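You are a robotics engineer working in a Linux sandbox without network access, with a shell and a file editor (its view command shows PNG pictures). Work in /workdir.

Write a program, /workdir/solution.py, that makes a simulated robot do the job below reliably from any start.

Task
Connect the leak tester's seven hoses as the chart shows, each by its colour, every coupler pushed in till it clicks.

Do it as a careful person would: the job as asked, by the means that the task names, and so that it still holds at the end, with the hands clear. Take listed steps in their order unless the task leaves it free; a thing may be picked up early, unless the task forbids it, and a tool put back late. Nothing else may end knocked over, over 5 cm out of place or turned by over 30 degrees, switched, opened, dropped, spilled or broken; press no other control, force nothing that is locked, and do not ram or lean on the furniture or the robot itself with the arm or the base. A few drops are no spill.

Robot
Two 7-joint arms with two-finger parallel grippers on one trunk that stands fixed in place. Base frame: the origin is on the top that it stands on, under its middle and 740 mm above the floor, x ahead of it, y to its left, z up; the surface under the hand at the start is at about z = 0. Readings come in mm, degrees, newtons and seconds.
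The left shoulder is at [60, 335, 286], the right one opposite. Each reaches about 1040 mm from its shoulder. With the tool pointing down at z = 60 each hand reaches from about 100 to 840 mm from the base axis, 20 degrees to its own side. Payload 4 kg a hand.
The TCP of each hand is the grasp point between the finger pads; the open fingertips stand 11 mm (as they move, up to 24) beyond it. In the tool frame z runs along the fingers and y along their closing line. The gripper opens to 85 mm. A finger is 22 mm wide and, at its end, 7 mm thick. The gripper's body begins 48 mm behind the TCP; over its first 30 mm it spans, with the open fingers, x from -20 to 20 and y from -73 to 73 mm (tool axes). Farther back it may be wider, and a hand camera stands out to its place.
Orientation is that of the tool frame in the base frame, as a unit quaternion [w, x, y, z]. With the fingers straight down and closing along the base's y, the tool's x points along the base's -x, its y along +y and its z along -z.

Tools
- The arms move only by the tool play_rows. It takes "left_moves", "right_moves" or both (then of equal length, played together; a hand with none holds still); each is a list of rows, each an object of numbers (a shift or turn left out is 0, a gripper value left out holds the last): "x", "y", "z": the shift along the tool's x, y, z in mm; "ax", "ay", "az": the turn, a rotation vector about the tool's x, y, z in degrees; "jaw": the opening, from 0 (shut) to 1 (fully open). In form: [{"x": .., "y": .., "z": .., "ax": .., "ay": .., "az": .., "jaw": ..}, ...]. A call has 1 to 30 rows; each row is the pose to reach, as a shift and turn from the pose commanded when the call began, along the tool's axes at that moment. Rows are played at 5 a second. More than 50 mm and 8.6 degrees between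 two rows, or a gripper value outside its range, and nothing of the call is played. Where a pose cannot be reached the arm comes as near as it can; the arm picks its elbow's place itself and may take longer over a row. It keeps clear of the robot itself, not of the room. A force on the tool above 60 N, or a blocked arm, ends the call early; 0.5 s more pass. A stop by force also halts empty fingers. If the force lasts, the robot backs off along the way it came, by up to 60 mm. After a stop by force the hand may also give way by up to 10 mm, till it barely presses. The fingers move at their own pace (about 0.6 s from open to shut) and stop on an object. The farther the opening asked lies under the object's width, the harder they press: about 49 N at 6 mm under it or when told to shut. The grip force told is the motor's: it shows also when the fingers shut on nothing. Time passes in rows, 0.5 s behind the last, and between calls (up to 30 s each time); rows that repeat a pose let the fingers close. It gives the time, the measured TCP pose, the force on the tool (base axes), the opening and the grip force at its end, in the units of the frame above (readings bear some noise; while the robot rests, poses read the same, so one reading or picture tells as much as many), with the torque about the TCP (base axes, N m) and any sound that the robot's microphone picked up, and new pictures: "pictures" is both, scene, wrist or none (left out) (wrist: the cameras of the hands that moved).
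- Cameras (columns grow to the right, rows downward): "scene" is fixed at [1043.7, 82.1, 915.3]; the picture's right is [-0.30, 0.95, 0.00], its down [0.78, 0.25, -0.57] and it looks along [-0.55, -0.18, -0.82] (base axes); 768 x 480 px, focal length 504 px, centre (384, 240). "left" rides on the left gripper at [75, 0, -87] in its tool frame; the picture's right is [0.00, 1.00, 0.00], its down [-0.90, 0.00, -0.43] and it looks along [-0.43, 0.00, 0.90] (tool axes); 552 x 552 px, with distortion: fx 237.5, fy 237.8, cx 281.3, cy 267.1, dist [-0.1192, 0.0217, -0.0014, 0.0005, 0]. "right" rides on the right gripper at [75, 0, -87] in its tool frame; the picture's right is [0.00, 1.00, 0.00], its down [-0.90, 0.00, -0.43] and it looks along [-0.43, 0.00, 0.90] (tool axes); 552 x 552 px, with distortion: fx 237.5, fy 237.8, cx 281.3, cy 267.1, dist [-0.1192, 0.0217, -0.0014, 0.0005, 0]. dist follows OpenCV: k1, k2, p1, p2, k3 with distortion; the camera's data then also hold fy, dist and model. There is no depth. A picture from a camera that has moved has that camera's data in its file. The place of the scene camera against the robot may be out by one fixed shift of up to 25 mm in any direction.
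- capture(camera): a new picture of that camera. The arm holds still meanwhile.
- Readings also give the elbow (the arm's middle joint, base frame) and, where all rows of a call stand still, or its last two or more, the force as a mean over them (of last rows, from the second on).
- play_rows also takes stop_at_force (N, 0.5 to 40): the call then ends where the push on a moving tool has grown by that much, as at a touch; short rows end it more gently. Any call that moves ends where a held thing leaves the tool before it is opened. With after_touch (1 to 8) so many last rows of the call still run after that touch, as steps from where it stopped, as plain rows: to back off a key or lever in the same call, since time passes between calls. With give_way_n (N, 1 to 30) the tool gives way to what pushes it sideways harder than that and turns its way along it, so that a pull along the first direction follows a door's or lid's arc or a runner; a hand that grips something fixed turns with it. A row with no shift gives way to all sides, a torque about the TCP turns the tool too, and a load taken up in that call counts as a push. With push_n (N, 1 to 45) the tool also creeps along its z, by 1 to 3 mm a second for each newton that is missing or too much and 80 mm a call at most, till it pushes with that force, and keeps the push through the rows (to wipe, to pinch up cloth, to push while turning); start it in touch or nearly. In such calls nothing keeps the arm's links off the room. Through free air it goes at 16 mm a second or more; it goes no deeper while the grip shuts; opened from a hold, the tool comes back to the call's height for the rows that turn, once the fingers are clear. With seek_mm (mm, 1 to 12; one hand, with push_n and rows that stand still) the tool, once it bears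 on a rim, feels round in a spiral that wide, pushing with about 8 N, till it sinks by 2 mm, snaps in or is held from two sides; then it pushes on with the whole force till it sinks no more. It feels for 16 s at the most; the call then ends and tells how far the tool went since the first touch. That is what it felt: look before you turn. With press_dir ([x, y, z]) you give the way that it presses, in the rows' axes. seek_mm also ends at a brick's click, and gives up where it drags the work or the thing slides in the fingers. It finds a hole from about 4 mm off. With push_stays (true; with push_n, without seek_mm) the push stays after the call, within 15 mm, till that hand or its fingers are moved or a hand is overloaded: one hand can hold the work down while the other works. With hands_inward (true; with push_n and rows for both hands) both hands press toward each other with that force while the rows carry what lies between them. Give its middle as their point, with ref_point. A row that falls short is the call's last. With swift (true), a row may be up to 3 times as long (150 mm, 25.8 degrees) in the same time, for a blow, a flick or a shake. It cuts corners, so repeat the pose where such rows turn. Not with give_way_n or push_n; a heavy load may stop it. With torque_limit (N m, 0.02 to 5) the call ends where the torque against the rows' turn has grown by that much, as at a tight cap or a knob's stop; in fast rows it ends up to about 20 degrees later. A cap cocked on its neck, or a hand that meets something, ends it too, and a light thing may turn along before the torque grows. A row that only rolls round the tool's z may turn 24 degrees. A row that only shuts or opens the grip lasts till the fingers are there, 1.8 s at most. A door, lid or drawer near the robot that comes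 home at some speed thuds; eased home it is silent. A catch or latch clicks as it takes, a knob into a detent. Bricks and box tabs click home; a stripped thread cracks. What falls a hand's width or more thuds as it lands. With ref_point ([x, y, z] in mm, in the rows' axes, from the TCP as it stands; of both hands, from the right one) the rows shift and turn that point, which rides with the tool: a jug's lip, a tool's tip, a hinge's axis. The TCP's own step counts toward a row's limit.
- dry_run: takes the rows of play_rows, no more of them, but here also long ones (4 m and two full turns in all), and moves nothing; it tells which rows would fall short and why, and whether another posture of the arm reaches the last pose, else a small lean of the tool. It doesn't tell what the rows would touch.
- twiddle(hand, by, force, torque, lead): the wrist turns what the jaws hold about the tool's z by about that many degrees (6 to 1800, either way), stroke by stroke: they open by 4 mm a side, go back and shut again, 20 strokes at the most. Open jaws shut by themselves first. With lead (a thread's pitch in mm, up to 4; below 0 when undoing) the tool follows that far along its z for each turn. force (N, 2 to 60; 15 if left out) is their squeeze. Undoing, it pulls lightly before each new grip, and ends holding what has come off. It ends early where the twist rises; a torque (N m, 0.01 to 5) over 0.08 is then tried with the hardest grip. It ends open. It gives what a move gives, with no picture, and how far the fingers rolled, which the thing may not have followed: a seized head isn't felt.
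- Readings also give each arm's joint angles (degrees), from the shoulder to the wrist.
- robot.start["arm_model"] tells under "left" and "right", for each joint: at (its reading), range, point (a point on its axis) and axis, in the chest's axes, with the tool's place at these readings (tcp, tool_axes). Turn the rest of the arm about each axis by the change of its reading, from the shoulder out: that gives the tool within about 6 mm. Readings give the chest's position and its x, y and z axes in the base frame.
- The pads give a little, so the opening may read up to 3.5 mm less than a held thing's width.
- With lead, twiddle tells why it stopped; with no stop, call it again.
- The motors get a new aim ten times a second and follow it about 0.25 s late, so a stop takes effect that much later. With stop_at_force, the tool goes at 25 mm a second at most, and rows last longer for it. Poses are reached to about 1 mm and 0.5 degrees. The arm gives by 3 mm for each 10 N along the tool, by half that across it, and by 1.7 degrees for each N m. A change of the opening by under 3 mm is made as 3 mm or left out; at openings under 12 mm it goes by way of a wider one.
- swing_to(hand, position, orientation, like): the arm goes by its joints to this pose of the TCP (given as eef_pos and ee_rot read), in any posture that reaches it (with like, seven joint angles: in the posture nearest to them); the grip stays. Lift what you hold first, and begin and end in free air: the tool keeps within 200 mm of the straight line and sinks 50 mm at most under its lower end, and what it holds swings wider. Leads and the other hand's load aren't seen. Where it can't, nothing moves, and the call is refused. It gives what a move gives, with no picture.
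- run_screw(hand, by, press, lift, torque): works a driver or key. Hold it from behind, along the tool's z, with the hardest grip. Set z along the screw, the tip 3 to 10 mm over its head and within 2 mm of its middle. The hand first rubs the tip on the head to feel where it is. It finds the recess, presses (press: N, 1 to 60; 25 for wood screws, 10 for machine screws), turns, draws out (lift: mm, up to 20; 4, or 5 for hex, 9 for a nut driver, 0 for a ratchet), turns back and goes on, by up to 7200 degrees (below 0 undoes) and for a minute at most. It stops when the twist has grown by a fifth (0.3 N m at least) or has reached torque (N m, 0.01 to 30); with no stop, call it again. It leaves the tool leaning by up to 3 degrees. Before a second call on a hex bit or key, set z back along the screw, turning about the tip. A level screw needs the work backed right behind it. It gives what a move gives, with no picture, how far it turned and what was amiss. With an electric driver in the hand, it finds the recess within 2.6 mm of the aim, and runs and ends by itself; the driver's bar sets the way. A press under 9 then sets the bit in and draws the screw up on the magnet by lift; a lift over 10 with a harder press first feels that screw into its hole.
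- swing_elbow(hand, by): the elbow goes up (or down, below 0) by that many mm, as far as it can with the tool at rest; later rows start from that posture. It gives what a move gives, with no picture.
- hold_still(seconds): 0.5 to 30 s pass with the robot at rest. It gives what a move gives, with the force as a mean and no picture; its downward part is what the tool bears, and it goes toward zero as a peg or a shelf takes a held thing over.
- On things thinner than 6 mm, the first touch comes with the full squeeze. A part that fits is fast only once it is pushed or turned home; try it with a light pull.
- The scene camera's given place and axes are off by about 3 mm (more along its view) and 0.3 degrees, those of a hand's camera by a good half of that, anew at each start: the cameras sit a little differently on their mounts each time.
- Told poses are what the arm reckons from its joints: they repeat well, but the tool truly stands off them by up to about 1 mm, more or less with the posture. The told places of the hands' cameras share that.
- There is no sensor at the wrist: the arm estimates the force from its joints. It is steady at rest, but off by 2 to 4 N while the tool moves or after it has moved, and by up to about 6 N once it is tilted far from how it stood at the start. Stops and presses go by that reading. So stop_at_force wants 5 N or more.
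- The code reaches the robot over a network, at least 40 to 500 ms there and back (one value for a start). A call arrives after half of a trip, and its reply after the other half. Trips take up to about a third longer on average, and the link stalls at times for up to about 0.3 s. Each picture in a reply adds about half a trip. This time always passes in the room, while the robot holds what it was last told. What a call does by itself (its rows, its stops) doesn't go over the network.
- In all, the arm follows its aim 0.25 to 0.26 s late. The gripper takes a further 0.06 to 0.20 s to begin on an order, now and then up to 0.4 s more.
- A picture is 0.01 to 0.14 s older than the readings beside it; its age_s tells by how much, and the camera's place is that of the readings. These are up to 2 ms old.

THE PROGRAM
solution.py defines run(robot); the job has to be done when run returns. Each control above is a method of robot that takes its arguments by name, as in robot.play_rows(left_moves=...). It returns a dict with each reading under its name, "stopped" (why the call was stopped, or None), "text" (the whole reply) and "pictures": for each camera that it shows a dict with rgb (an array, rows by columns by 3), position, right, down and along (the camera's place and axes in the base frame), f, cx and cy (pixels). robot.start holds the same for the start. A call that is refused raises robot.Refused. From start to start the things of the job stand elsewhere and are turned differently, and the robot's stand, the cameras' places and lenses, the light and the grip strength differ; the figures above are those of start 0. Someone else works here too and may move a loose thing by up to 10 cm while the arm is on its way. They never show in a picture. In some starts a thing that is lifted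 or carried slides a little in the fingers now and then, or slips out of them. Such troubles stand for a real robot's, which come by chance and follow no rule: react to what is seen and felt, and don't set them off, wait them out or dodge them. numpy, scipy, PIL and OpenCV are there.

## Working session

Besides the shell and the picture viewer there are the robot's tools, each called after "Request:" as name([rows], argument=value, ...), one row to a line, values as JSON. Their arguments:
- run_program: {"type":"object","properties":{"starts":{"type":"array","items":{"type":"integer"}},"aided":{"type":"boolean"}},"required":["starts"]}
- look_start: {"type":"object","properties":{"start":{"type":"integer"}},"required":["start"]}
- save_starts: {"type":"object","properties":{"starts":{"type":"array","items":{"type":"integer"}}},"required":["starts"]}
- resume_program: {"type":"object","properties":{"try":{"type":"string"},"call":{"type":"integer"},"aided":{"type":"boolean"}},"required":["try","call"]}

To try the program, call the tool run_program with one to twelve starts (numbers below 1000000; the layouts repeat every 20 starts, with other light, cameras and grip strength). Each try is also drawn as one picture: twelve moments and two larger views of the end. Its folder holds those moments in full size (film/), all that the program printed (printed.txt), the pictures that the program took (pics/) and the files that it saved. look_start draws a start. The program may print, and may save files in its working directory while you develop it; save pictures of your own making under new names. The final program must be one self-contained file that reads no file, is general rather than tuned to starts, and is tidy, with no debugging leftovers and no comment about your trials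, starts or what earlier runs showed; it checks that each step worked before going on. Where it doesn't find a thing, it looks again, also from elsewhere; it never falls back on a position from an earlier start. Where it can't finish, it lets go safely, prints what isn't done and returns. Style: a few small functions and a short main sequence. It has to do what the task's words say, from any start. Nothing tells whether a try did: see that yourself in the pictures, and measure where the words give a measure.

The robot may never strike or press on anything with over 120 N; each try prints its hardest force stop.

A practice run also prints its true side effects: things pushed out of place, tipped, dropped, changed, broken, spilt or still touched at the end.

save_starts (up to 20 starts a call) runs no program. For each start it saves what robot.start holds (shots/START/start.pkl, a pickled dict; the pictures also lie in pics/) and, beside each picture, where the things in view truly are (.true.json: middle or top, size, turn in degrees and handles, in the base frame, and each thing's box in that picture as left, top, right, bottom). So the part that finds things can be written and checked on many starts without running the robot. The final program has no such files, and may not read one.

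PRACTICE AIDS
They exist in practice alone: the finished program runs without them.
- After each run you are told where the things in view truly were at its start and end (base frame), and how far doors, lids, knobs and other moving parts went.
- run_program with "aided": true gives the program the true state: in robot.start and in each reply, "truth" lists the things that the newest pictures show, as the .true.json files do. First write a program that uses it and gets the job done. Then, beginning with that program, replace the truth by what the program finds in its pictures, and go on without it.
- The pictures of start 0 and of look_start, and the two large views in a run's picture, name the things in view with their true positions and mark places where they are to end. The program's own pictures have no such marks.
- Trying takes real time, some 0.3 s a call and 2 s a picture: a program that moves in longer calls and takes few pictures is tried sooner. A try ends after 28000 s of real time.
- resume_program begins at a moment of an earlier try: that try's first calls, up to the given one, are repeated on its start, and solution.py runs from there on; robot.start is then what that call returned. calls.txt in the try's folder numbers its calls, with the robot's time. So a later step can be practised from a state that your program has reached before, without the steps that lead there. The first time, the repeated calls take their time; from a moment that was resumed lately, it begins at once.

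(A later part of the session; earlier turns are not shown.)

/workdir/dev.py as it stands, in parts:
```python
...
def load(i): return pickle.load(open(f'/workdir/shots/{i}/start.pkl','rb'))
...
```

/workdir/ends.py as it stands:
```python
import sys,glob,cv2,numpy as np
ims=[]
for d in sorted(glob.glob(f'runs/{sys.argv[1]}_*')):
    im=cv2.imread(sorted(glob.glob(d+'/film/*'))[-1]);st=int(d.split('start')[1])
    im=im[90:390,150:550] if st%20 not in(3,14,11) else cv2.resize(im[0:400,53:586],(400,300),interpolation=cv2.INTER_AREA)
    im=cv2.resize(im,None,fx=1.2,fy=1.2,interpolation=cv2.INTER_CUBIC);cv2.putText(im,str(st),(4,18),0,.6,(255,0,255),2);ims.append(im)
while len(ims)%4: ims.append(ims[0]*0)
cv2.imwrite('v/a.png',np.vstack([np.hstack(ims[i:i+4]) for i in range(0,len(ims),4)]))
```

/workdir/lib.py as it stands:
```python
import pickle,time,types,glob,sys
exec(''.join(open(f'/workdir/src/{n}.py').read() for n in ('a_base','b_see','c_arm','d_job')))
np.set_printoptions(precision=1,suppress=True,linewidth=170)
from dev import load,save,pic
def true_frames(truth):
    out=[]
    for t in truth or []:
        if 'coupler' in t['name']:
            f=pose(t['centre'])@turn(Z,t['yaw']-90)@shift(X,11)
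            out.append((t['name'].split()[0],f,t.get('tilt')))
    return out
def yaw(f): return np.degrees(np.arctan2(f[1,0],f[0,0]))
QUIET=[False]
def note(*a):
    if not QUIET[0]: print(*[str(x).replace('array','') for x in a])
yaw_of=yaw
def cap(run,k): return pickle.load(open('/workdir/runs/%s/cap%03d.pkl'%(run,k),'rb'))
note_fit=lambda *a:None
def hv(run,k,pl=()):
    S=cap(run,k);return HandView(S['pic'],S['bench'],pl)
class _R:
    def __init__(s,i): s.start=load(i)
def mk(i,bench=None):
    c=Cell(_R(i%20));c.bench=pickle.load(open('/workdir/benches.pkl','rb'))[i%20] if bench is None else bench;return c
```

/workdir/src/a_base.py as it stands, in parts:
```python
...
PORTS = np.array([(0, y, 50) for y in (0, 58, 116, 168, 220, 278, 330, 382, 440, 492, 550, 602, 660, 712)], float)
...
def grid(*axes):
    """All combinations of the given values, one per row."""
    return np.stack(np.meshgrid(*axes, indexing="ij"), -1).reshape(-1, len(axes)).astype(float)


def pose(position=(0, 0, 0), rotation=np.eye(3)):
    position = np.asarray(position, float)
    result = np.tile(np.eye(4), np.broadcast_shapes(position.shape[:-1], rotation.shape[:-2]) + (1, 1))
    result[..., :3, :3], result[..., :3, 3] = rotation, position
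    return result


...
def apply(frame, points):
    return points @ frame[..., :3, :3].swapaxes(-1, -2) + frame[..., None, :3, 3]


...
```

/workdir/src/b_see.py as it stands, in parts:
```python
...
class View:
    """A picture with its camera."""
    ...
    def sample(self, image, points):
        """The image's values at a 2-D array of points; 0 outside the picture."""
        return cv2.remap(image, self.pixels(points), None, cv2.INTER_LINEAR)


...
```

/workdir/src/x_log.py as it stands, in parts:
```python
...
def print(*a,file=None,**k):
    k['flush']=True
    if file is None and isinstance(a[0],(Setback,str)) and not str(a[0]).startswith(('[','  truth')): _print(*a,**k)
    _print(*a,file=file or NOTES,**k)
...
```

View /workdir/v/a.png

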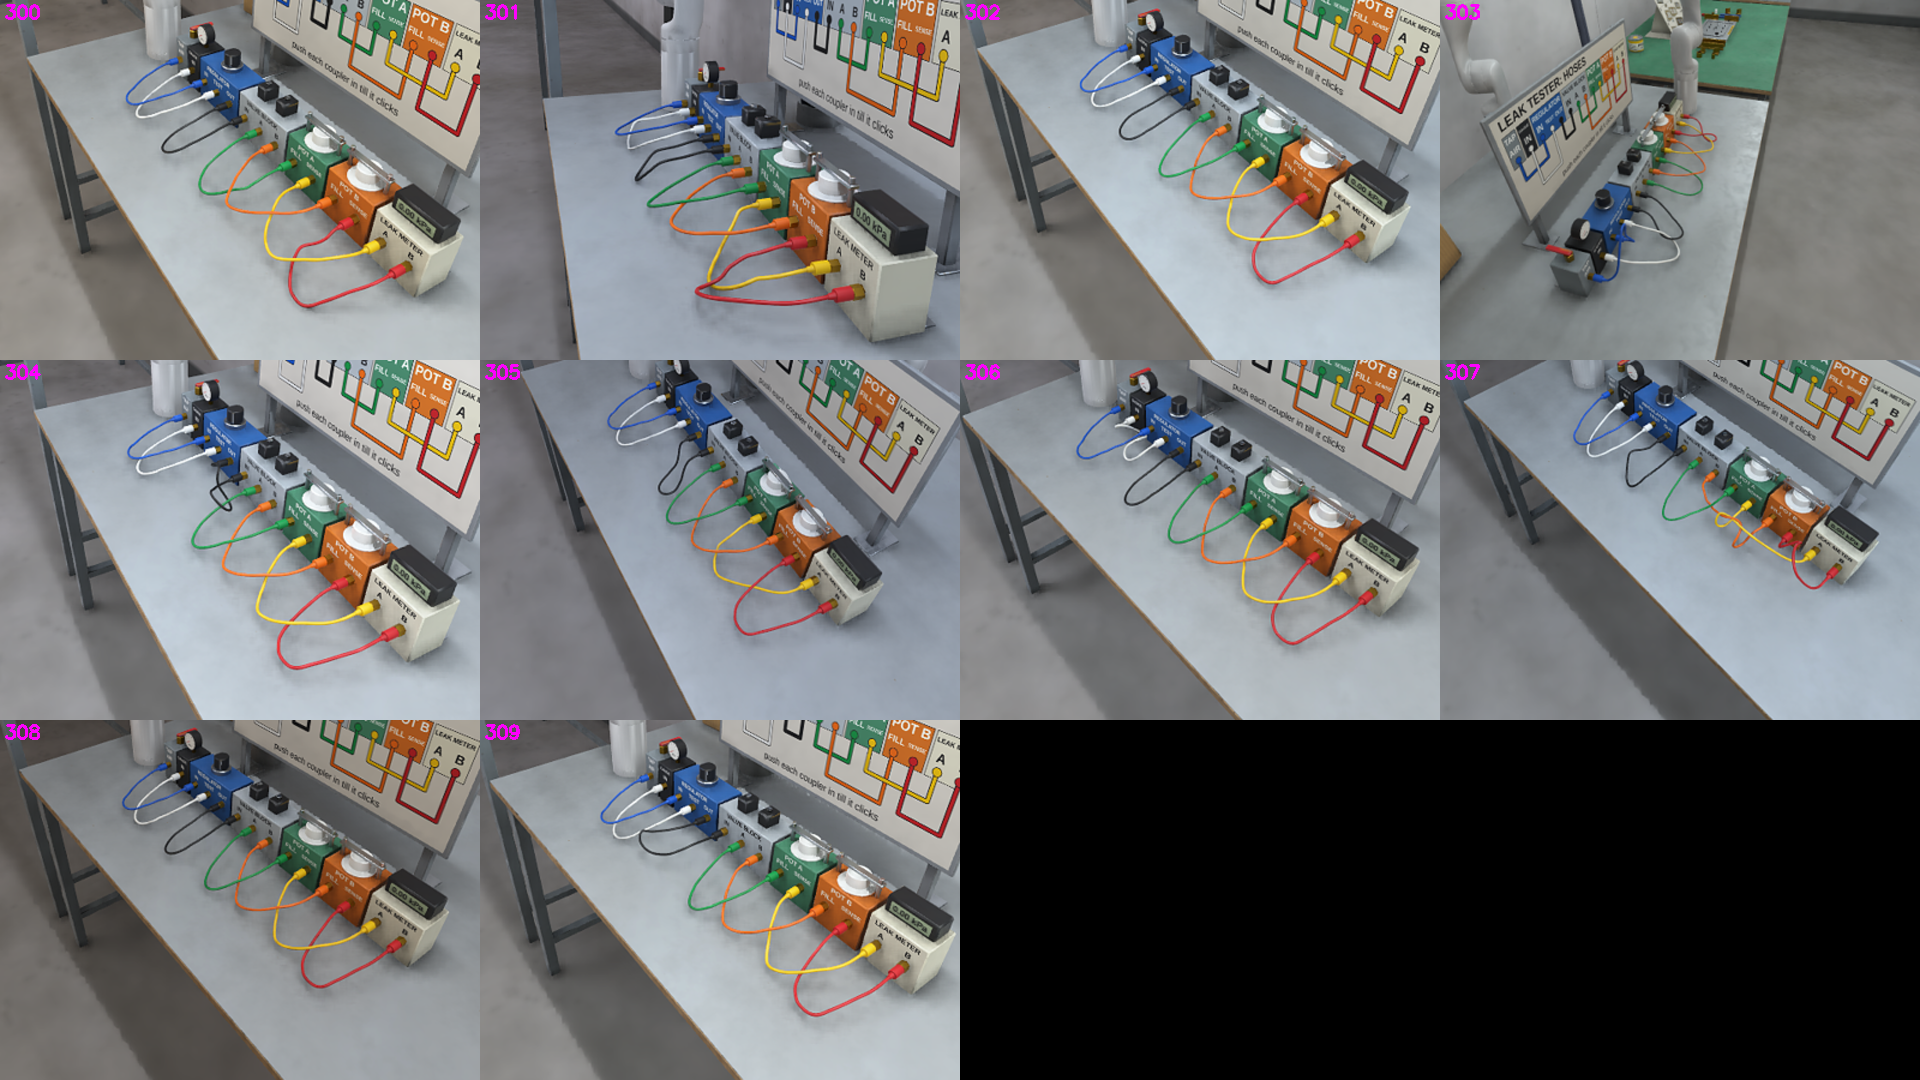

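Request:
run_program(starts=[310,311,312,313,314,315,316,317,318,319])

```text
start 310: the program ran to its end; ended at 1097 s after 614 calls; force stops 0; side effects: none; picture: runs/036_start310/film.png
truly, at the start (base frame, mm): blue hose middle [304.0, -381.0, 3.0]; blue coupler middle [203.0, -360.0, 8.0], turned 64.0 degrees; blue coupler middle [226.0, -314.0, 8.0], turned 64.0 degrees; white hose middle [375.0, -253.0, 4.0]; white coupler middle [272.0, -248.0, 8.0], turned 73.0 degrees; white coupler middle [287.0, -199.0, 8.0], turned 72.0 degrees; black hose middle [427.0, -207.0, 10.0]; black coupler middle [389.0, -116.0, 8.0], turned -150.0 degrees; black coupler middle [433.0, -114.0, 9.0], turned 168.0 degrees; green hose middle [547.0, -124.0, 4.0]; green coupler middle [473.0, -52.0, 8.0], turned 31.0 degrees; green coupler middle [518.0, -25.0, 8.0], turned 31.0 degrees; orange hose middle [627.0, -9.0, 3.0]; orange coupler middle [533.0, 29.0, 8.0], turned 55.0 degrees; orange coupler middle [562.0, 72.0, 8.0], turned 55.0 degrees; yellow hose middle [742.0, -22.0, 4.0]
truly, at the end (base frame, mm): blue hose middle [287.0, -285.0, 33.0]; blue coupler middle [179.0, -258.0, 50.0], turned 45.0 degrees; blue coupler middle [261.0, -176.0, 50.0], turned 45.0 degrees; white hose middle [327.0, -245.0, 30.0]; white coupler middle [220.0, -217.0, 49.0], turned 45.0 degrees; white coupler middle [298.0, -140.0, 50.0], turned 45.0 degrees; black hose middle [425.0, -151.0, 41.0]; black coupler middle [376.0, -62.0, 50.0], turned -135.0 degrees; black coupler middle [335.0, -103.0, 49.0], turned -136.0 degrees; green hose middle [521.0, -53.0, 33.0]; green coupler middle [414.0, -26.0, 49.0], turned 45.0 degrees; green coupler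 middle [490.0, 53.0, 50.0], turned 45.0 degrees; orange hose middle [573.0, 10.0, 33.0]; orange coupler middle [450.0, 12.0, 49.0], turned 45.0 degrees; orange coupler middle [568.0, 130.0, 50.0], turned 44.0 degrees; yellow hose middle [651.0, 88.0, 35.0]
All seven hoses are connected.

start 311: the program ran to its end; ended at 1388 s after 660 calls; force stops 1, the hardest at 66 N; side effects: none; picture: runs/036_start311/film.png
truly, at the start (base frame, mm): blue hose middle [702.0, -489.0, 6.0]; blue coupler middle [604.0, -462.0, 8.0], turned 60.0 degrees; blue coupler middle [630.0, -415.0, 9.0], turned 56.0 degrees; white hose middle [643.0, -419.0, 4.0]; white coupler middle [545.0, -390.0, 8.0], turned 58.0 degrees; white coupler middle [572.0, -345.0, 8.0], turned 59.0 degrees; black hose middle [660.0, -226.0, 4.0]; black coupler middle [561.0, -250.0, 8.0], turned 89.0 degrees; black coupler middle [561.0, -198.0, 8.0], turned 89.0 degrees; green hose middle [659.0, -150.0, 4.0]; green coupler middle [557.0, -133.0, 8.0], turned 66.0 degrees; green coupler middle [579.0, -86.0, 8.0], turned 66.0 degrees; orange hose middle [734.0, -5.0, 3.0]; orange coupler middle [638.0, -39.0, 8.0], turned 94.0 degrees; orange coupler middle [634.0, 13.0, 8.0], turned 94.0 degrees; yellow hose middle [712.0, 97.0, 3.0]
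truly, at the end (base frame, mm): blue hose middle [605.0, -399.0, 36.0]; blue coupler middle [509.0, -456.0, 50.0], turned 90.0 degrees; blue coupler middle [509.0, -340.0, 50.0], turned 89.0 degrees; white hose middle [605.0, -343.0, 32.0]; white coupler middle [509.0, -398.0, 50.0], turned 90.0 degrees; white coupler middle [510.0, -288.0, 50.0], turned 90.0 degrees; black hose middle [607.0, -206.0, 33.0]; black coupler middle [509.0, -236.0, 49.0], turned 89.0 degrees; black coupler middle [510.0, -178.0, 50.0], turned 90.0 degrees; green hose middle [605.0, -70.0, 34.0]; green coupler middle [509.0, -126.0, 49.0], turned 89.0 degrees; green coupler middle [509.0, -16.0, 50.0], turned 90.0 degrees; orange hose middle [599.0, 11.0, 36.0]; orange coupler middle [509.0, -74.0, 49.0], turned 91.0 degrees; orange coupler middle [509.0, 94.0, 50.0], turned 89.0 degrees; yellow hose middle [599.0, 121.0, 37.0]
All seven hoses are connected.

start 312: the program ran to its end; ended at 1030 s after 564 calls; force stops 0; side effects: none; picture: runs/036_start312/film.png
truly, at the start (base frame, mm): blue hose middle [356.0, -331.0, 3.0]; blue coupler middle [253.0, -334.0, 8.0], turned 77.0 degrees; blue coupler middle [265.0, -284.0, 8.0], turned 77.0 degrees; white hose middle [438.0, -291.0, 4.0]; white coupler middle [338.0, -268.0, 8.0], turned 62.0 degrees; white coupler middle [362.0, -222.0, 8.0], turned 62.0 degrees; black hose middle [488.0, -154.0, 4.0]; black coupler middle [386.0, -142.0, 8.0], turned 68.0 degrees; black coupler middle [405.0, -94.0, 8.0], turned 69.0 degrees; green hose middle [562.0, -73.0, 4.0]; green coupler middle [462.0, -51.0, 8.0], turned 63.0 degrees; green coupler middle [486.0, -5.0, 8.0], turned 63.0 degrees;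 orange hose middle [696.0, -58.0, 3.0]; orange coupler middle [596.0, -37.0, 8.0], turned 64.0 degrees; orange coupler middle [619.0, 9.0, 8.0], turned 64.0 degrees; yellow hose middle [765.0, 15.0, 3.0]
truly, at the end (base frame, mm): blue hose middle [287.0, -285.0, 33.0]; blue coupler middle [179.0, -258.0, 50.0], turned 45.0 degrees; blue coupler middle [261.0, -177.0, 50.0], turned 45.0 degrees; white hose middle [301.0, -213.0, 41.0]; white coupler middle [220.0, -217.0, 50.0], turned 45.0 degrees; white coupler middle [298.0, -139.0, 50.0], turned 46.0 degrees; black hose middle [424.0, -151.0, 34.0]; black coupler middle [335.0, -103.0, 50.0], turned 45.0 degrees; black coupler middle [376.0, -61.0, 50.0], turned 47.0 degrees; green hose middle [519.0, -53.0, 31.0]; green coupler middle [412.0, -25.0, 50.0], turned 45.0 degrees; green coupler middle [490.0, 53.0, 49.0], turned 46.0 degrees; orange hose middle [575.0, 9.0, 39.0]; orange coupler middle [451.0, 11.0, 50.0], turned 47.0 degrees; orange coupler middle [568.0, 130.0, 50.0], turned 44.0 degrees; yellow hose middle [650.0, 86.0, 36.0]
All seven hoses are connected.

start 313: the program ran to its end; ended at 1236 s after 629 calls; force stops 0; side effects: none; picture: runs/036_start313/film.png
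truly, at the start (base frame, mm): blue hose middle [308.0, -356.0, 3.0]; blue coupler middle [214.0, -315.0, 8.0], turned 51.0 degrees; blue coupler middle [247.0, -274.0, 8.0], turned 51.0 degrees; white hose middle [428.0, -310.0, 4.0]; white coupler middle [337.0, -262.0, 8.0], turned 48.0 degrees; white coupler middle [372.0, -224.0, 8.0], turned 48.0 degrees; black hose middle [416.0, -216.0, 3.0]; black coupler middle [335.0, -151.0, 8.0], turned 34.0 degrees; black coupler middle [378.0, -122.0, 8.0], turned 34.0 degrees; green hose middle [559.0, -117.0, 5.0]; green coupler middle [458.0, -90.0, 8.0], turned 62.0 degrees; green coupler middle [486.0, -48.0, 8.0], turned 62.0 degrees; orange hose middle [627.0, -118.0, 5.0]; orange coupler middle [570.0, -34.0, 8.0], turned 21.0 degrees; orange coupler middle [615.0, -17.0, 8.0], turned 22.0 degrees; yellow hose middle [680.0, 7.0, 4.0]
truly, at the end (base frame, mm): blue hose middle [287.0, -285.0, 33.0]; blue coupler middle [179.0, -258.0, 50.0], turned 45.0 degrees; blue coupler middle [261.0, -176.0, 49.0], turned 45.0 degrees; white hose middle [325.0, -246.0, 29.0]; white coupler middle [220.0, -217.0, 50.0], turned 46.0 degrees; white coupler middle [298.0, -140.0, 49.0], turned 46.0 degrees; black hose middle [429.0, -147.0, 34.0]; black coupler middle [335.0, -103.0, 49.0], turned 44.0 degrees; black coupler middle [376.0, -62.0, 50.0], turned 45.0 degrees; green hose middle [522.0, -49.0, 32.0]; green coupler middle [413.0, -25.0, 50.0], turned 46.0 degrees; green coupler middle [491.0, 53.0, 50.0], turned 46.0 degrees; orange hose middle [573.0, 7.0, 40.0]; orange coupler middle [450.0, 12.0, 50.0], turned 47.0 degrees; orange coupler middle [567.0, 130.0, 50.0], turned 43.0 degrees; yellow hose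 middle [651.0, 87.0, 35.0]
All seven hoses are connected.

start 314: the program ran to its end; ended at 1422 s after 685 calls; force stops 0; side effects: none; picture: runs/036_start314/film.png
truly, at the start (base frame, mm): blue hose middle [861.0, -102.0, 3.0]; blue coupler middle [779.0, -164.0, 8.0], turned 113.0 degrees; blue coupler middle [759.0, -117.0, 8.0], turned 113.0 degrees; white hose middle [752.0, 16.0, 4.0]; white coupler middle [708.0, -77.0, 8.0], turned 140.0 degrees; white coupler middle [668.0, -43.0, 8.0], turned 140.0 degrees; black hose middle [675.0, 73.0, 4.0]; black coupler middle [628.0, -18.0, 8.0], turned 138.0 degrees; black coupler middle [590.0, 16.0, 8.0], turned 138.0 degrees; green hose middle [526.0, 145.0, 10.0]; green coupler middle [526.0, 47.0, 8.0], turned 168.0 degrees; green coupler middle [476.0, 56.0, 8.0], turned 169.0 degrees; orange hose middle [620.0, 205.0, 3.0]; orange coupler middle [548.0, 133.0, 8.0], turned 121.0 degrees; orange coupler middle [521.0, 178.0, 8.0], turned 121.0 degrees; yellow hose middle [400.0, 249.0, 3.0]
truly, at the end (base frame, mm): blue hose middle [709.0, -136.0, 36.0]; blue coupler middle [682.0, -245.0, 50.0], turned 135.0 degrees; blue coupler middle [601.0, -163.0, 50.0], turned 134.0 degrees; white hose middle [671.0, -99.0, 34.0]; white coupler middle [642.0, -204.0, 50.0], turned 134.0 degrees; white coupler middle [564.0, -127.0, 50.0], turned 135.0 degrees; black hose middle [578.0, -2.0, 35.0]; black coupler middle [527.0, -90.0, 50.0], turned 135.0 degrees; black coupler middle [486.0, -49.0, 50.0], turned 135.0 degrees; green hose middle [482.0, 91.0, 38.0]; green coupler middle [449.0, -12.0, 50.0], turned 135.0 degrees; green coupler middle [372.0, 66.0, 50.0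], turned 134.0 degrees; orange hose middle [417.0, 148.0, 36.0]; orange coupler middle [412.0, 25.0, 50.0], turned 136.0 degrees; orange coupler middle [294.0, 144.0, 50.0], turned 134.0 degrees; yellow hose middle [339.0, 227.0, 37.0]
All seven hoses are connected.

start 315: the program ran to its end; ended at 988 s after 577 calls; force stops 0; side effects: none; picture: runs/036_start315/film.png
truly, at the start (base frame, mm): blue hose middle [399.0, -443.0, 3.0]; blue coupler middle [323.0, -373.0, 8.0], turned 33.0 degrees; blue coupler middle [367.0, -345.0, 8.0], turned 33.0 degrees; white hose middle [389.0, -243.0, 4.0]; white coupler middle [289.0, -222.0, 8.0], turned 64.0 degrees; white coupler middle [312.0, -176.0, 8.0], turned 64.0 degrees; black hose middle [501.0, -223.0, 4.0]; black coupler middle [419.0, -161.0, 8.0], turned 38.0 degrees; black coupler middle [460.0, -129.0, 8.0], turned 38.0 degrees; green hose middle [519.0, -104.0, 4.0]; green coupler middle [430.0, -52.0, 8.0], turned 45.0 degrees; green coupler middle [467.0, -15.0, 8.0], turned 45.0 degrees; orange hose middle [663.0, -31.0, 3.0]; orange coupler middle [566.0, 2.0, 8.0], turned 57.0 degrees; orange coupler middle [595.0, 45.0, 8.0], turned 57.0 degrees; yellow hose middle [767.0, -7.0, 3.0]
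truly, at the end (base frame, mm): blue hose middle [287.0, -286.0, 36.0]; blue coupler middle [179.0, -258.0, 50.0], turned 45.0 degrees; blue coupler middle [261.0, -177.0, 49.0], turned 45.0 degrees; white hose middle [325.0, -247.0, 32.0]; white coupler middle [221.0, -218.0, 50.0], turned 46.0 degrees; white coupler middle [298.0, -139.0, 50.0], turned 45.0 degrees; black hose middle [425.0, -151.0, 33.0]; black coupler middle [335.0, -103.0, 49.0], turned 44.0 degrees; black coupler middle [376.0, -62.0, 50.0], turned 45.0 degrees; green hose middle [519.0, -53.0, 32.0]; green coupler middle [412.0, -25.0, 49.0], turned 44.0 degrees; green coupler middle [490.0, 53.0, 50.0], turned 45.0 degrees; orange hose middle [572.0, 16.0, 30.0]; orange coupler middle [449.0, 11.0, 50.0], turned 43.0 degrees; orange coupler middle [568.0, 130.0, 50.0], turned 44.0 degrees; yellow hose middle [650.0, 87.0, 32.0]
All seven hoses are connected.

start 316: the program ran to its end; ended at 949 s after 557 calls; force stops 0; side effects: none; picture: runs/036_start316/film.png
truly, at the start (base frame, mm): blue hose middle [343.0, -417.0, 3.0]; blue coupler middle [254.0, -367.0, 8.0], turned 46.0 degrees; blue coupler middle [290.0, -330.0, 8.0], turned 46.0 degrees; white hose middle [404.0, -314.0, 4.0]; white coupler middle [313.0, -267.0, 8.0], turned 48.0 degrees; white coupler middle [347.0, -228.0, 8.0], turned 48.0 degrees; black hose middle [523.0, -209.0, 4.0]; black coupler middle [423.0, -186.0, 8.0], turned 62.0 degrees; black coupler middle [448.0, -140.0, 8.0], turned 62.0 degrees; green hose middle [534.0, -127.0, 4.0]; green coupler middle [462.0, -54.0, 8.0], turned 29.0 degrees; green coupler middle [507.0, -28.0, 8.0], turned 29.0 degrees; orange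 hose middle [667.0, -114.0, 3.0]; orange coupler middle [575.0, -68.0, 8.0], turned 49.0 degrees; orange coupler middle [609.0, -29.0, 8.0], turned 49.0 degrees; yellow hose middle [763.0, 13.0, 4.0]
truly, at the end (base frame, mm): blue hose middle [288.0, -285.0, 35.0]; blue coupler middle [179.0, -258.0, 49.0], turned 45.0 degrees; blue coupler middle [261.0, -176.0, 50.0], turned 45.0 degrees; white hose middle [325.0, -247.0, 30.0]; white coupler middle [220.0, -217.0, 50.0], turned 46.0 degrees; white coupler middle [298.0, -140.0, 49.0], turned 46.0 degrees; black hose middle [426.0, -150.0, 32.0]; black coupler middle [335.0, -103.0, 49.0], turned 44.0 degrees; black coupler middle [376.0, -62.0, 50.0], turned 45.0 degrees; green hose middle [520.0, -52.0, 33.0]; green coupler middle [413.0, -25.0, 49.0], turned 45.0 degrees; green coupler middle [490.0, 53.0, 50.0], turned 45.0 degrees; orange hose middle [573.0, 9.0, 35.0]; orange coupler middle [450.0, 12.0, 49.0], turned 45.0 degrees; orange coupler middle [568.0, 130.0, 50.0], turned 44.0 degrees; yellow hose middle [651.0, 86.0, 36.0]
All seven hoses are connected.

start 317: the program ran to its end; ended at 1415 s after 793 calls; force stops 0; side effects: none; picture: runs/036_start317/film.png
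truly, at the start (base frame, mm): blue hose middle [400.0, -401.0, 21.0]; blue coupler middle [300.0, -391.0, 8.0], turned 79.0 degrees; blue coupler middle [318.0, -348.0, 10.0], turned 147.0 degrees; white hose middle [417.0, -347.0, 4.0]; white coupler middle [359.0, -261.0, 8.0], turned 18.0 degrees; white coupler middle [410.0, -246.0, 8.0], turned 22.0 degrees; black hose middle [479.0, -255.0, 4.0]; black coupler middle [413.0, -176.0, 8.0], turned 25.0 degrees; black coupler middle [460.0, -154.0, 8.0], turned 25.0 degrees; green hose middle [561.0, -139.0, 4.0]; green coupler middle [474.0, -86.0, 8.0], turned 44.0 degrees; green coupler middle [511.0, -50.0, 8.0], turned 44.0 degrees; orange hose middle [641.0, -82.0, 4.0]; orange coupler middle [566.0, -13.0, 8.0], turned 32.0 degrees; orange coupler middle [610.0, 15.0, 9.0], turned 34.0 degrees; yellow hose middle [657.0, 0.0, 5.0]
truly, at the end (base frame, mm): blue hose middle [269.0, -274.0, 65.0]; blue coupler middle [261.0, -177.0, 50.0], turned -136.0 degrees; blue coupler middle [179.0, -258.0, 51.0], turned 44.0 degrees; white hose middle [325.0, -248.0, 34.0]; white coupler middle [220.0, -217.0, 49.0], turned 46.0 degrees; white coupler middle [298.0, -140.0, 50.0], turned 45.0 degrees; black hose middle [426.0, -150.0, 32.0]; black coupler middle [335.0, -103.0, 49.0], turned 45.0 degrees; black coupler middle [376.0, -62.0, 50.0], turned 45.0 degrees; green hose middle [520.0, -52.0, 32.0]; green coupler middle [413.0, -25.0, 49.0], turned 44.0 degrees; green coupler middle [490.0, 53.0, 50.0], turned 45.0 degrees; orange hose middle [575.0, 20.0, 31.0]; orange coupler middle [449.0, 12.0, 51.0], turned 120.0 degrees; orange coupler middle [568.0, 131.0, 50.0], turned 45.0 degrees; yellow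 hose middle [648.0, 85.0, 34.0]
All seven hoses are connected.

start 318: the program ran to its end; ended at 1052 s after 527 calls; force stops 0; side effects: none; picture: runs/036_start318/film.png
truly, at the start (base frame, mm): blue hose middle [240.0, -378.0, 3.0]; blue coupler middle [151.0, -328.0, 8.0], turned 46.0 degrees; blue coupler middle [187.0, -291.0, 8.0], turned 46.0 degrees; white hose middle [403.0, -247.0, 3.0]; white coupler middle [318.0, -220.0, 8.0], turned 75.0 degrees; white coupler middle [331.0, -169.0, 8.0], turned 75.0 degrees; black hose middle [488.0, -267.0, 3.0]; black coupler middle [417.0, -193.0, 8.0], turned 29.0 degrees; black coupler middle [463.0, -168.0, 8.0], turned 29.0 degrees; green hose middle [465.0, -144.0, 3.0]; green coupler middle [360.0, -134.0, 8.0], turned 44.0 degrees; green coupler middle [398.0, -98.0, 8.0], turned 43.0 degrees; orange hose middle [652.0, -104.0, 3.0]; orange coupler middle [588.0, -24.0, 8.0], turned 24.0 degrees; orange coupler middle [635.0, -3.0, 8.0], turned 24.0 degrees; yellow hose middle [687.0, 42.0, 3.0]
truly, at the end (base frame, mm): blue hose middle [288.0, -285.0, 40.0]; blue coupler middle [179.0, -258.0, 51.0], turned 46.0 degrees; blue coupler middle [261.0, -176.0, 50.0], turned 45.0 degrees; white hose middle [310.0, -258.0, 39.0]; white coupler middle [220.0, -217.0, 50.0], turned 46.0 degrees; white coupler middle [298.0, -139.0, 50.0], turned 45.0 degrees; black hose middle [425.0, -150.0, 32.0]; black coupler middle [335.0, -103.0, 49.0], turned 44.0 degrees; black coupler middle [376.0, -62.0, 50.0], turned 45.0 degrees; green hose middle [532.0, -30.0, 51.0]; green coupler middle [413.0, -25.0, 49.0], turned 44.0 degrees; green coupler middle [490.0, 53.0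, 50.0], turned 44.0 degrees; orange hose middle [573.0, 10.0, 35.0]; orange coupler middle [449.0, 12.0, 49.0], turned 45.0 degrees; orange coupler middle [568.0, 130.0, 50.0], turned 44.0 degrees; yellow hose middle [651.0, 87.0, 37.0]
All seven hoses are connected.

start 319: the program ran to its end; ended at 1001 s after 551 calls; force stops 0; side effects: none; picture: runs/036_start319/film.png
truly, at the start (base frame, mm): blue hose middle [346.0, -368.0, 3.0]; blue coupler middle [261.0, -310.0, 8.0], turned 41.0 degrees; blue coupler middle [301.0, -276.0, 8.0], turned 41.0 degrees; white hose middle [398.0, -274.0, 3.0]; white coupler middle [313.0, -217.0, 8.0], turned 43.0 degrees; white coupler middle [342.0, -191.0, 8.0], turned 48.0 degrees; black hose middle [460.0, -237.0, 3.0]; black coupler middle [402.0, -160.0, 8.0], turned 19.0 degrees; black coupler middle [431.0, -135.0, 8.0], turned 27.0 degrees; green hose middle [613.0, -130.0, 4.0]; green coupler middle [511.0, -127.0, 8.0], turned 74.0 degrees; green coupler middle [525.0, -77.0, 8.0], turned 74.0 degrees; orange hose middle [584.0, -49.0, 3.0]; orange coupler middle [488.0, -14.0, 8.0], turned 56.0 degrees; orange coupler middle [517.0, 28.0, 8.0], turned 56.0 degrees; yellow hose middle [664.0, 11.0, 3.0]
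truly, at the end (base frame, mm): blue hose middle [288.0, -284.0, 36.0]; blue coupler middle [179.0, -258.0, 50.0], turned 46.0 degrees; blue coupler middle [261.0, -176.0, 50.0], turned 45.0 degrees; white hose middle [326.0, -247.0, 31.0]; white coupler middle [221.0, -217.0, 50.0], turned 46.0 degrees; white coupler middle [298.0, -140.0, 49.0], turned 46.0 degrees; black hose middle [425.0, -150.0, 32.0]; black coupler middle [335.0, -103.0, 49.0], turned 45.0 degrees; black coupler middle [376.0, -62.0, 49.0], turned 45.0 degrees; green hose middle [521.0, -52.0, 32.0]; green coupler middle [413.0, -25.0, 49.0], turned 44.0 degrees; green coupler middle [490.0, 53.0, 50.0], turned 45.0 degrees; orange hose middle [573.0, 9.0, 33.0]; orange coupler middle [449.0, 12.0, 49.0], turned 45.0 degrees; orange coupler middle [568.0, 130.0, 50.0], turned 44.0 degrees; yellow hose middle [651.0, 87.0, 35.0]
All seven hoses are connected.
```

```bash
cd /workdir; cmp solution.py old/final_v10.py && echo same; python ends.py 036; python - <<'EOF'
import re
L=[l.split() for l in open('/workdir/runs/036_start311/calls.txt')]
t=0;out=[]
for l in L:
    d=float(l[1])-t;t=float(l[1])
    out.append(('%s:'%l[0] if int(l[0])%10==0 else '')+{'swing_to':'s','play_rows':'p','capture':'C'}[l[3]]+('' if l[3]=='capture' else '%.1f'%d))
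print(' '.join(out[:330]))
EOF
```

```text
same
s5.0 s2.6 s2.5 s3.0 s8.9 C p2.5 C p2.2 10:C s9.8 C p2.0 s1.4 p3.6 p1.5 p2.1 p3.9 s1.7 20:s1.6 s1.6 s1.8 s1.5 s1.5 s1.4 C s1.8 p2.6 s1.3 30:p2.0 s1.2 p1.2 p1.2 p1.2 p1.2 p2.4 p2.4 p1.2 p2.4 40:s1.2 p1.6 p3.1 p1.5 p4.3 s3.0 s2.7 C p2.3 C 50:p2.4 C s9.7 C p2.2 s1.4 p3.6 p1.6 p2.0 p4.0 60:s2.0 s2.1 s2.0 s2.0 s1.4 C s1.8 p2.6 s1.3 p2.0 70:s1.3 p1.2 p1.1 p1.2 s1.3 p1.6 p3.1 p1.5 p4.6 s3.7 80:C p2.2 C p2.2 C s10.4 C p2.1 s1.4 p3.6 90:p1.4 p2.1 p3.9 s1.5 s1.6 s1.4 s1.4 s1.5 s1.4 s1.3 100:C s1.8 p2.6 s1.3 p1.9 s1.3 p1.2 p1.1 p1.2 p2.4 110:s1.3 p1.4 p3.1 p1.5 p4.2 s2.8 s2.4 C p2.2 C 120:p2.2 C s8.9 C p2.1 s1.4 p3.6 p1.6 p2.0 p4.0 130:s1.5 s1.6 s1.4 s1.5 s1.6 s1.4 C s1.8 p2.6 s1.3 140:p2.1 s1.2 p1.2 p1.2 p1.2 p1.2 p2.3 s1.3 p1.4 p3.0 150:p1.6 p4.2 s3.3 C p3.0 C p3.1 C s12.8 C 160:p2.0 s1.4 p3.5 p1.6 p2.2 p4.1 s1.7 s1.5 s1.5 s1.4 170:s1.5 s1.4 s1.4 C s1.8 p2.5 s1.4 p2.0 s1.3 p1.2 180:p1.2 p1.1 p1.2 p2.4 s1.3 p1.4 p3.0 p1.6 p4.1 s4.0 190:C p2.6 C p2.3 C s13.0 C p2.2 s1.3 p3.6 200:p1.4 p2.0 p4.8 s1.8 s1.8 s2.7 s1.8 s1.9 s1.4 C 210:s1.9 p2.5 s1.5 p2.0 s1.2 p1.2 p1.2 p1.2 p1.1 p2.4 220:s1.3 p1.6 p3.2 p1.6 p4.4 s3.2 s2.6 C p3.1 C 230:p2.4 C s12.4 s2.5 s9.5 C p2.1 s1.4 p3.7 p1.4 240:p2.0 p4.0 s1.5 s1.5 s1.7 s1.5 s1.8 s1.3 C s1.8 250:p2.6 s1.3 p2.0 s1.2 p1.2 p1.2 p1.2 p1.2 s1.3 p1.3 260:p3.1 p1.8 p4.2 s3.2 C p2.3 C p2.2 C s10.0 270:C p2.1 s1.4 p3.6 p1.6 p2.0 p4.0 s2.0 s1.9 s2.0 280:s2.0 s1.4 C s1.8 p2.6 s1.2 p2.0 s1.3 p1.1 p1.2 290:p1.2 p1.2 p2.4 s1.3 p1.6 p3.0 p1.6 p4.2 s4.0 C 300:p2.3 C p2.2 C s11.9 C p2.2 s1.3 p3.6 p1.6 310:p2.1 p3.9 s1.8 s2.1 s1.8 s1.3 C s1.8 p2.6 s1.4 320:p2.0 s1.3 p1.1 p1.2 p1.2 p2.4 s1.2 p1.6 p3.2 p1.5 330:p4.2
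```

View /workdir/v/a.png

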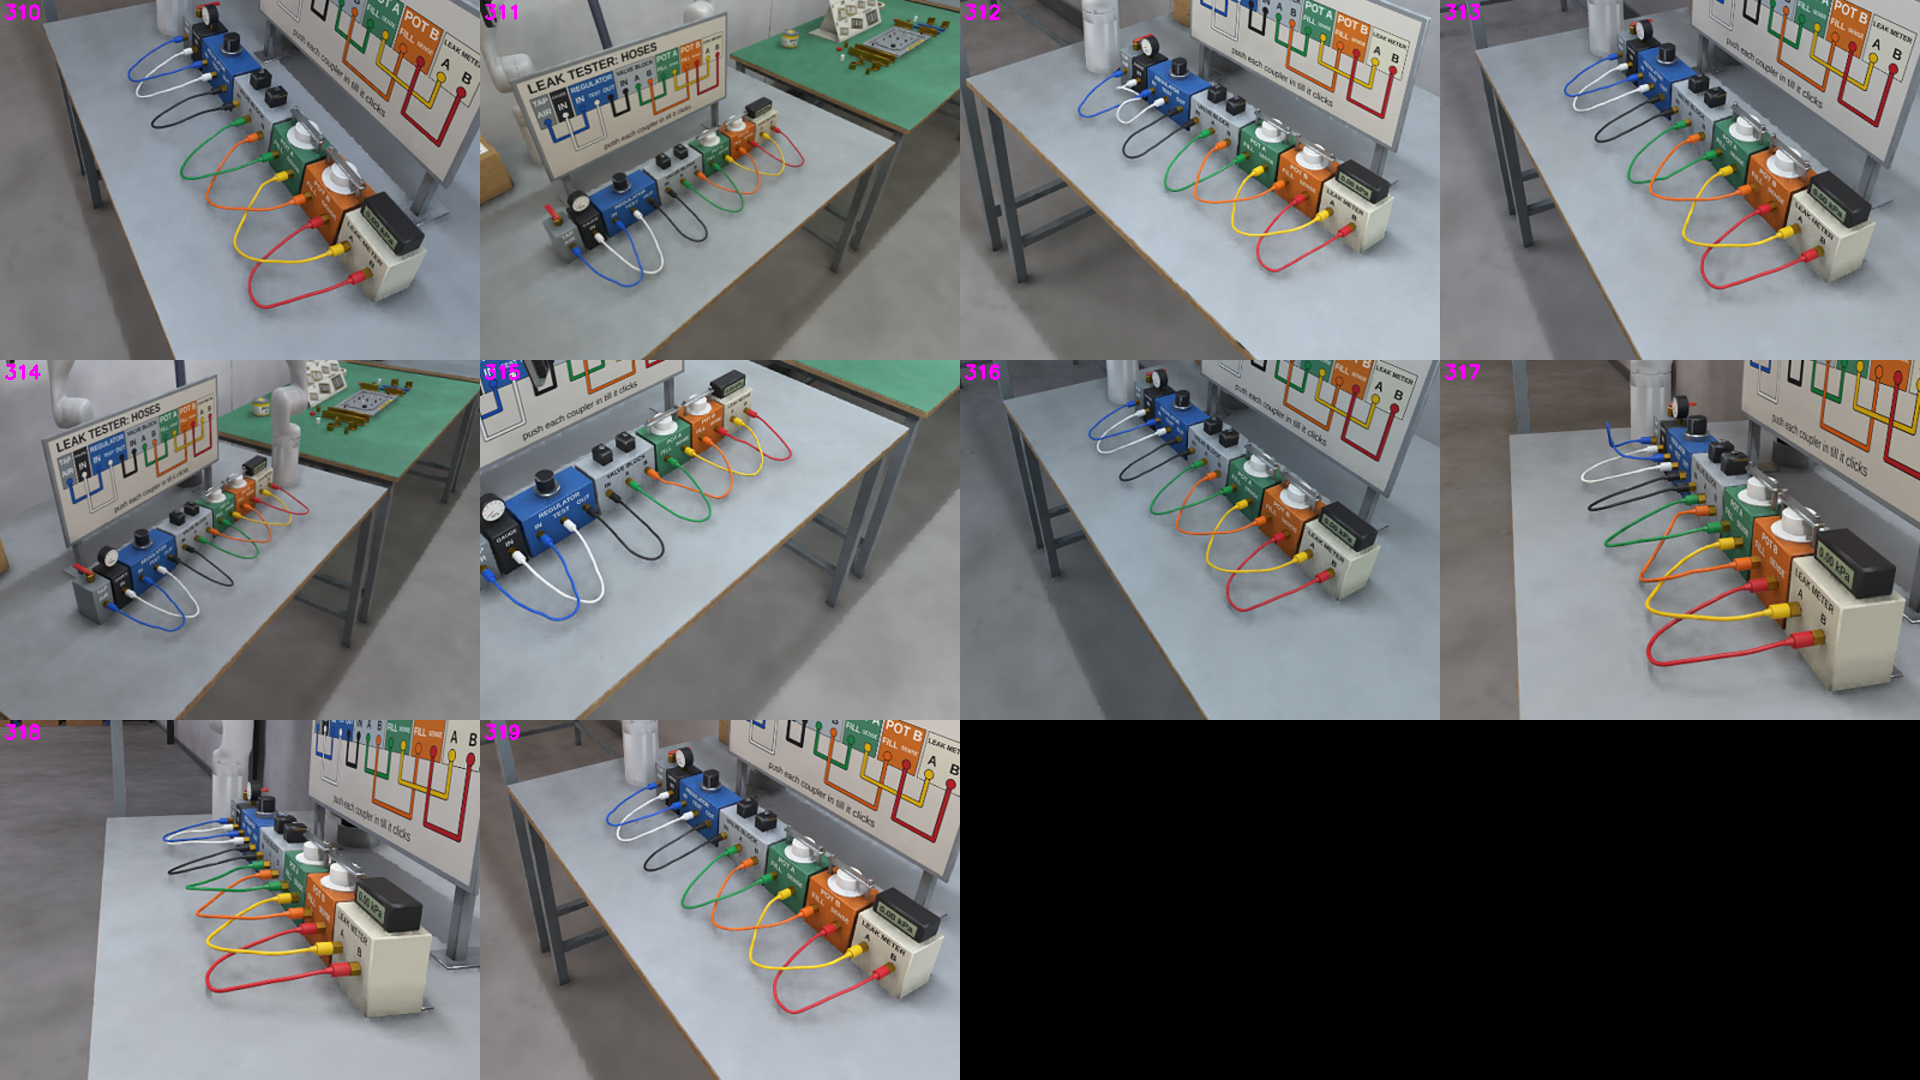

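```bash
cd /workdir && python - <<'EOF'
L=[l.split() for l in open('/workdir/runs/036_start311/calls.txt')]
t=0;out=[]
for l in L:
    d=float(l[1])-t;t=float(l[1])
    out.append(('%s:'%l[0] if int(l[0])%10==0 else '')+{'swing_to':'s','play_rows':'p','capture':'C'}[l[3]]+('' if l[3]=='capture' else '%.1f'%d))
print(' '.join(out[329:]))
EOF
cat > depth.py <<'EOF'
from lib import *
import json,os
QUIET[0]=True
def rd(f):
    p=json.load(open(f));p['rgb']=cv2.imread(f[:-4]+'png')[...,::-1].copy();return p
strips=[]
for d in sorted(glob.glob('runs/036_*')):
    st=int(d.split('start')[1]);B=pickle.load(open('benches.pkl','rb'))[st%20]
    F=[f for f in sorted(glob.glob(d+'/pics/*.json')) if 'scene' not in f and '/000' not in f]
    P=np.array([apply(inv(B),np.array([json.load(open(f))['position']]))[0] for f in F])
    row=[]
    for port in (9,11,12,13):
        ok=[f for f,p in zip(F,P) if p[2]>200 and abs(p[1]-PORTS[port,1])<(120 if port<12 else 235)]
        v=View(rd(ok[-1]));g=grid(np.arange(-14,46,.3),np.arange(-21,21,.3),[52]).reshape(200,140,3)+(0,PORTS[port,1],0)
        im=v.sample(v.rgb,apply(B,g)).clip(0,255).astype(np.uint8)[...,::-1].copy()
        cv2.putText(im,f'{st}/{port} {os.path.basename(ok[-1])[:3]}',(2,195),0,.45,(255,0,255),1);row.append(im)
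    strips.append(np.hstack(row))
strips+=[strips[0]*0]*2
cv2.imwrite('v/a.png',np.vstack([np.hstack(strips[i:i+3]) for i in range(0,12,3)]))
EOF
python depth.py
```

```text
330:p4.2 s3.0 s2.5 C p2.3 C p2.3 C s10.4 C 340:p1.9 s1.3 p3.6 p1.6 p2.1 p3.9 s2.1 s2.1 s1.9 s2.0 350:s1.4 C s1.8 p2.6 s1.3 p2.0 s1.2 p1.2 p1.2 p1.1 360:s1.3 p1.4 p3.1 p1.6 p4.1 s3.9 C p2.5 C p2.2 370:C s11.9 C p2.0 s1.4 p3.6 p1.6 p2.0 p3.9 s1.8 380:s1.7 s1.7 s1.8 s1.3 C s1.8 p2.6 s1.2 p2.0 s1.2 390:p1.2 p1.2 p1.2 p2.4 p2.4 s1.2 p1.4 p3.1 p1.6 p4.3 400:s3.9 C p2.3 C p2.3 C s9.9 C p2.2 s1.3 410:p3.6 p2.2 C p1.8 p1.6 p2.0 p4.0 s1.9 s2.0 s1.8 420:s1.5 C s1.9 p2.5 s1.4 p2.0 s1.2 p1.2 p1.2 p1.2 430:p2.4 s1.3 p1.4 p3.0 p1.6 p4.2 s3.1 C p2.3 C 440:p2.3 C s11.6 C p2.1 s1.4 p3.6 p1.6 p2.0 p4.0 450:s1.9 s2.2 s2.0 s1.8 s1.4 C s1.8 p2.6 s1.3 p2.0 460:s1.2 p1.2 p1.2 p1.2 p1.2 p2.4 p2.3 p2.4 p2.4 s1.3 470:p1.4 p3.1 p1.6 p4.1 s3.9 C p2.3 C p3.0 C 480:s11.6 C p2.2 s1.5 p3.6 p2.3 C p1.8 p1.4 p5.2 490:s1.9 s1.8 s1.9 s1.8 s1.9 p1.8 p1.5 p3.8 p1.6 p5.1 500:s2.7 C p3.0 C p2.3 C s10.2 C p2.2 s2.1 510:p3.6 p1.4 p2.1 p3.9 s2.1 s2.1 s2.0 s2.0 s1.4 C 520:s1.8 p2.6 s1.5 p2.0 s1.2 p1.2 p1.2 p1.2 p2.4 p2.4 530:p2.4 p2.4 p1.2 p1.2 p1.1 s1.3 p1.4 p3.0 p1.5 p4.3 540:s3.7 C p2.3 C p2.3 C s8.5 C p1.9 s1.4 550:p3.6 p1.6 s1.2 p1.2 p1.2 p1.2 p2.4 p2.6 p2.3 p1.2 560:p2.4 p1.2 p1.7 p1.2 p1.2 p1.1 p1.3 p1.2 s1.4 s1.3 570:p2.4 s1.3 p4.8 s1.6 s1.5 s1.5 s1.5 p1.8 p1.4 p3.8 580:p1.4 p5.0 s2.4 C p2.2 C p2.4 C s10.8 C 590:p2.1 s1.3 p3.6 p1.6 p2.1 p3.9 s2.1 s2.1 s2.1 s2.2 600:s2.0 s1.4 C s1.8 p2.6 s1.3 p2.0 s1.3 p1.2 p1.1 610:p1.2 s1.5 s1.8 s1.9 s2.6 s1.8 s1.8 s1.7 s1.4 p2.6 620:s1.3 p2.0 s1.4 p1.1 p1.2 p1.2 p2.4 p2.5 p2.4 p2.3 630:p1.2 p1.2 p1.2 s1.3 p1.6 p3.5 p1.5 p4.5 s3.4 C 640:p2.3 C p2.3 C s8.5 C p2.1 s1.4 p3.6 p1.4 650:s1.2 p1.2 p1.2 p1.2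 p2.4 s1.3 p1.3 p3.2 p1.4 p4.2 660:s3.0
```

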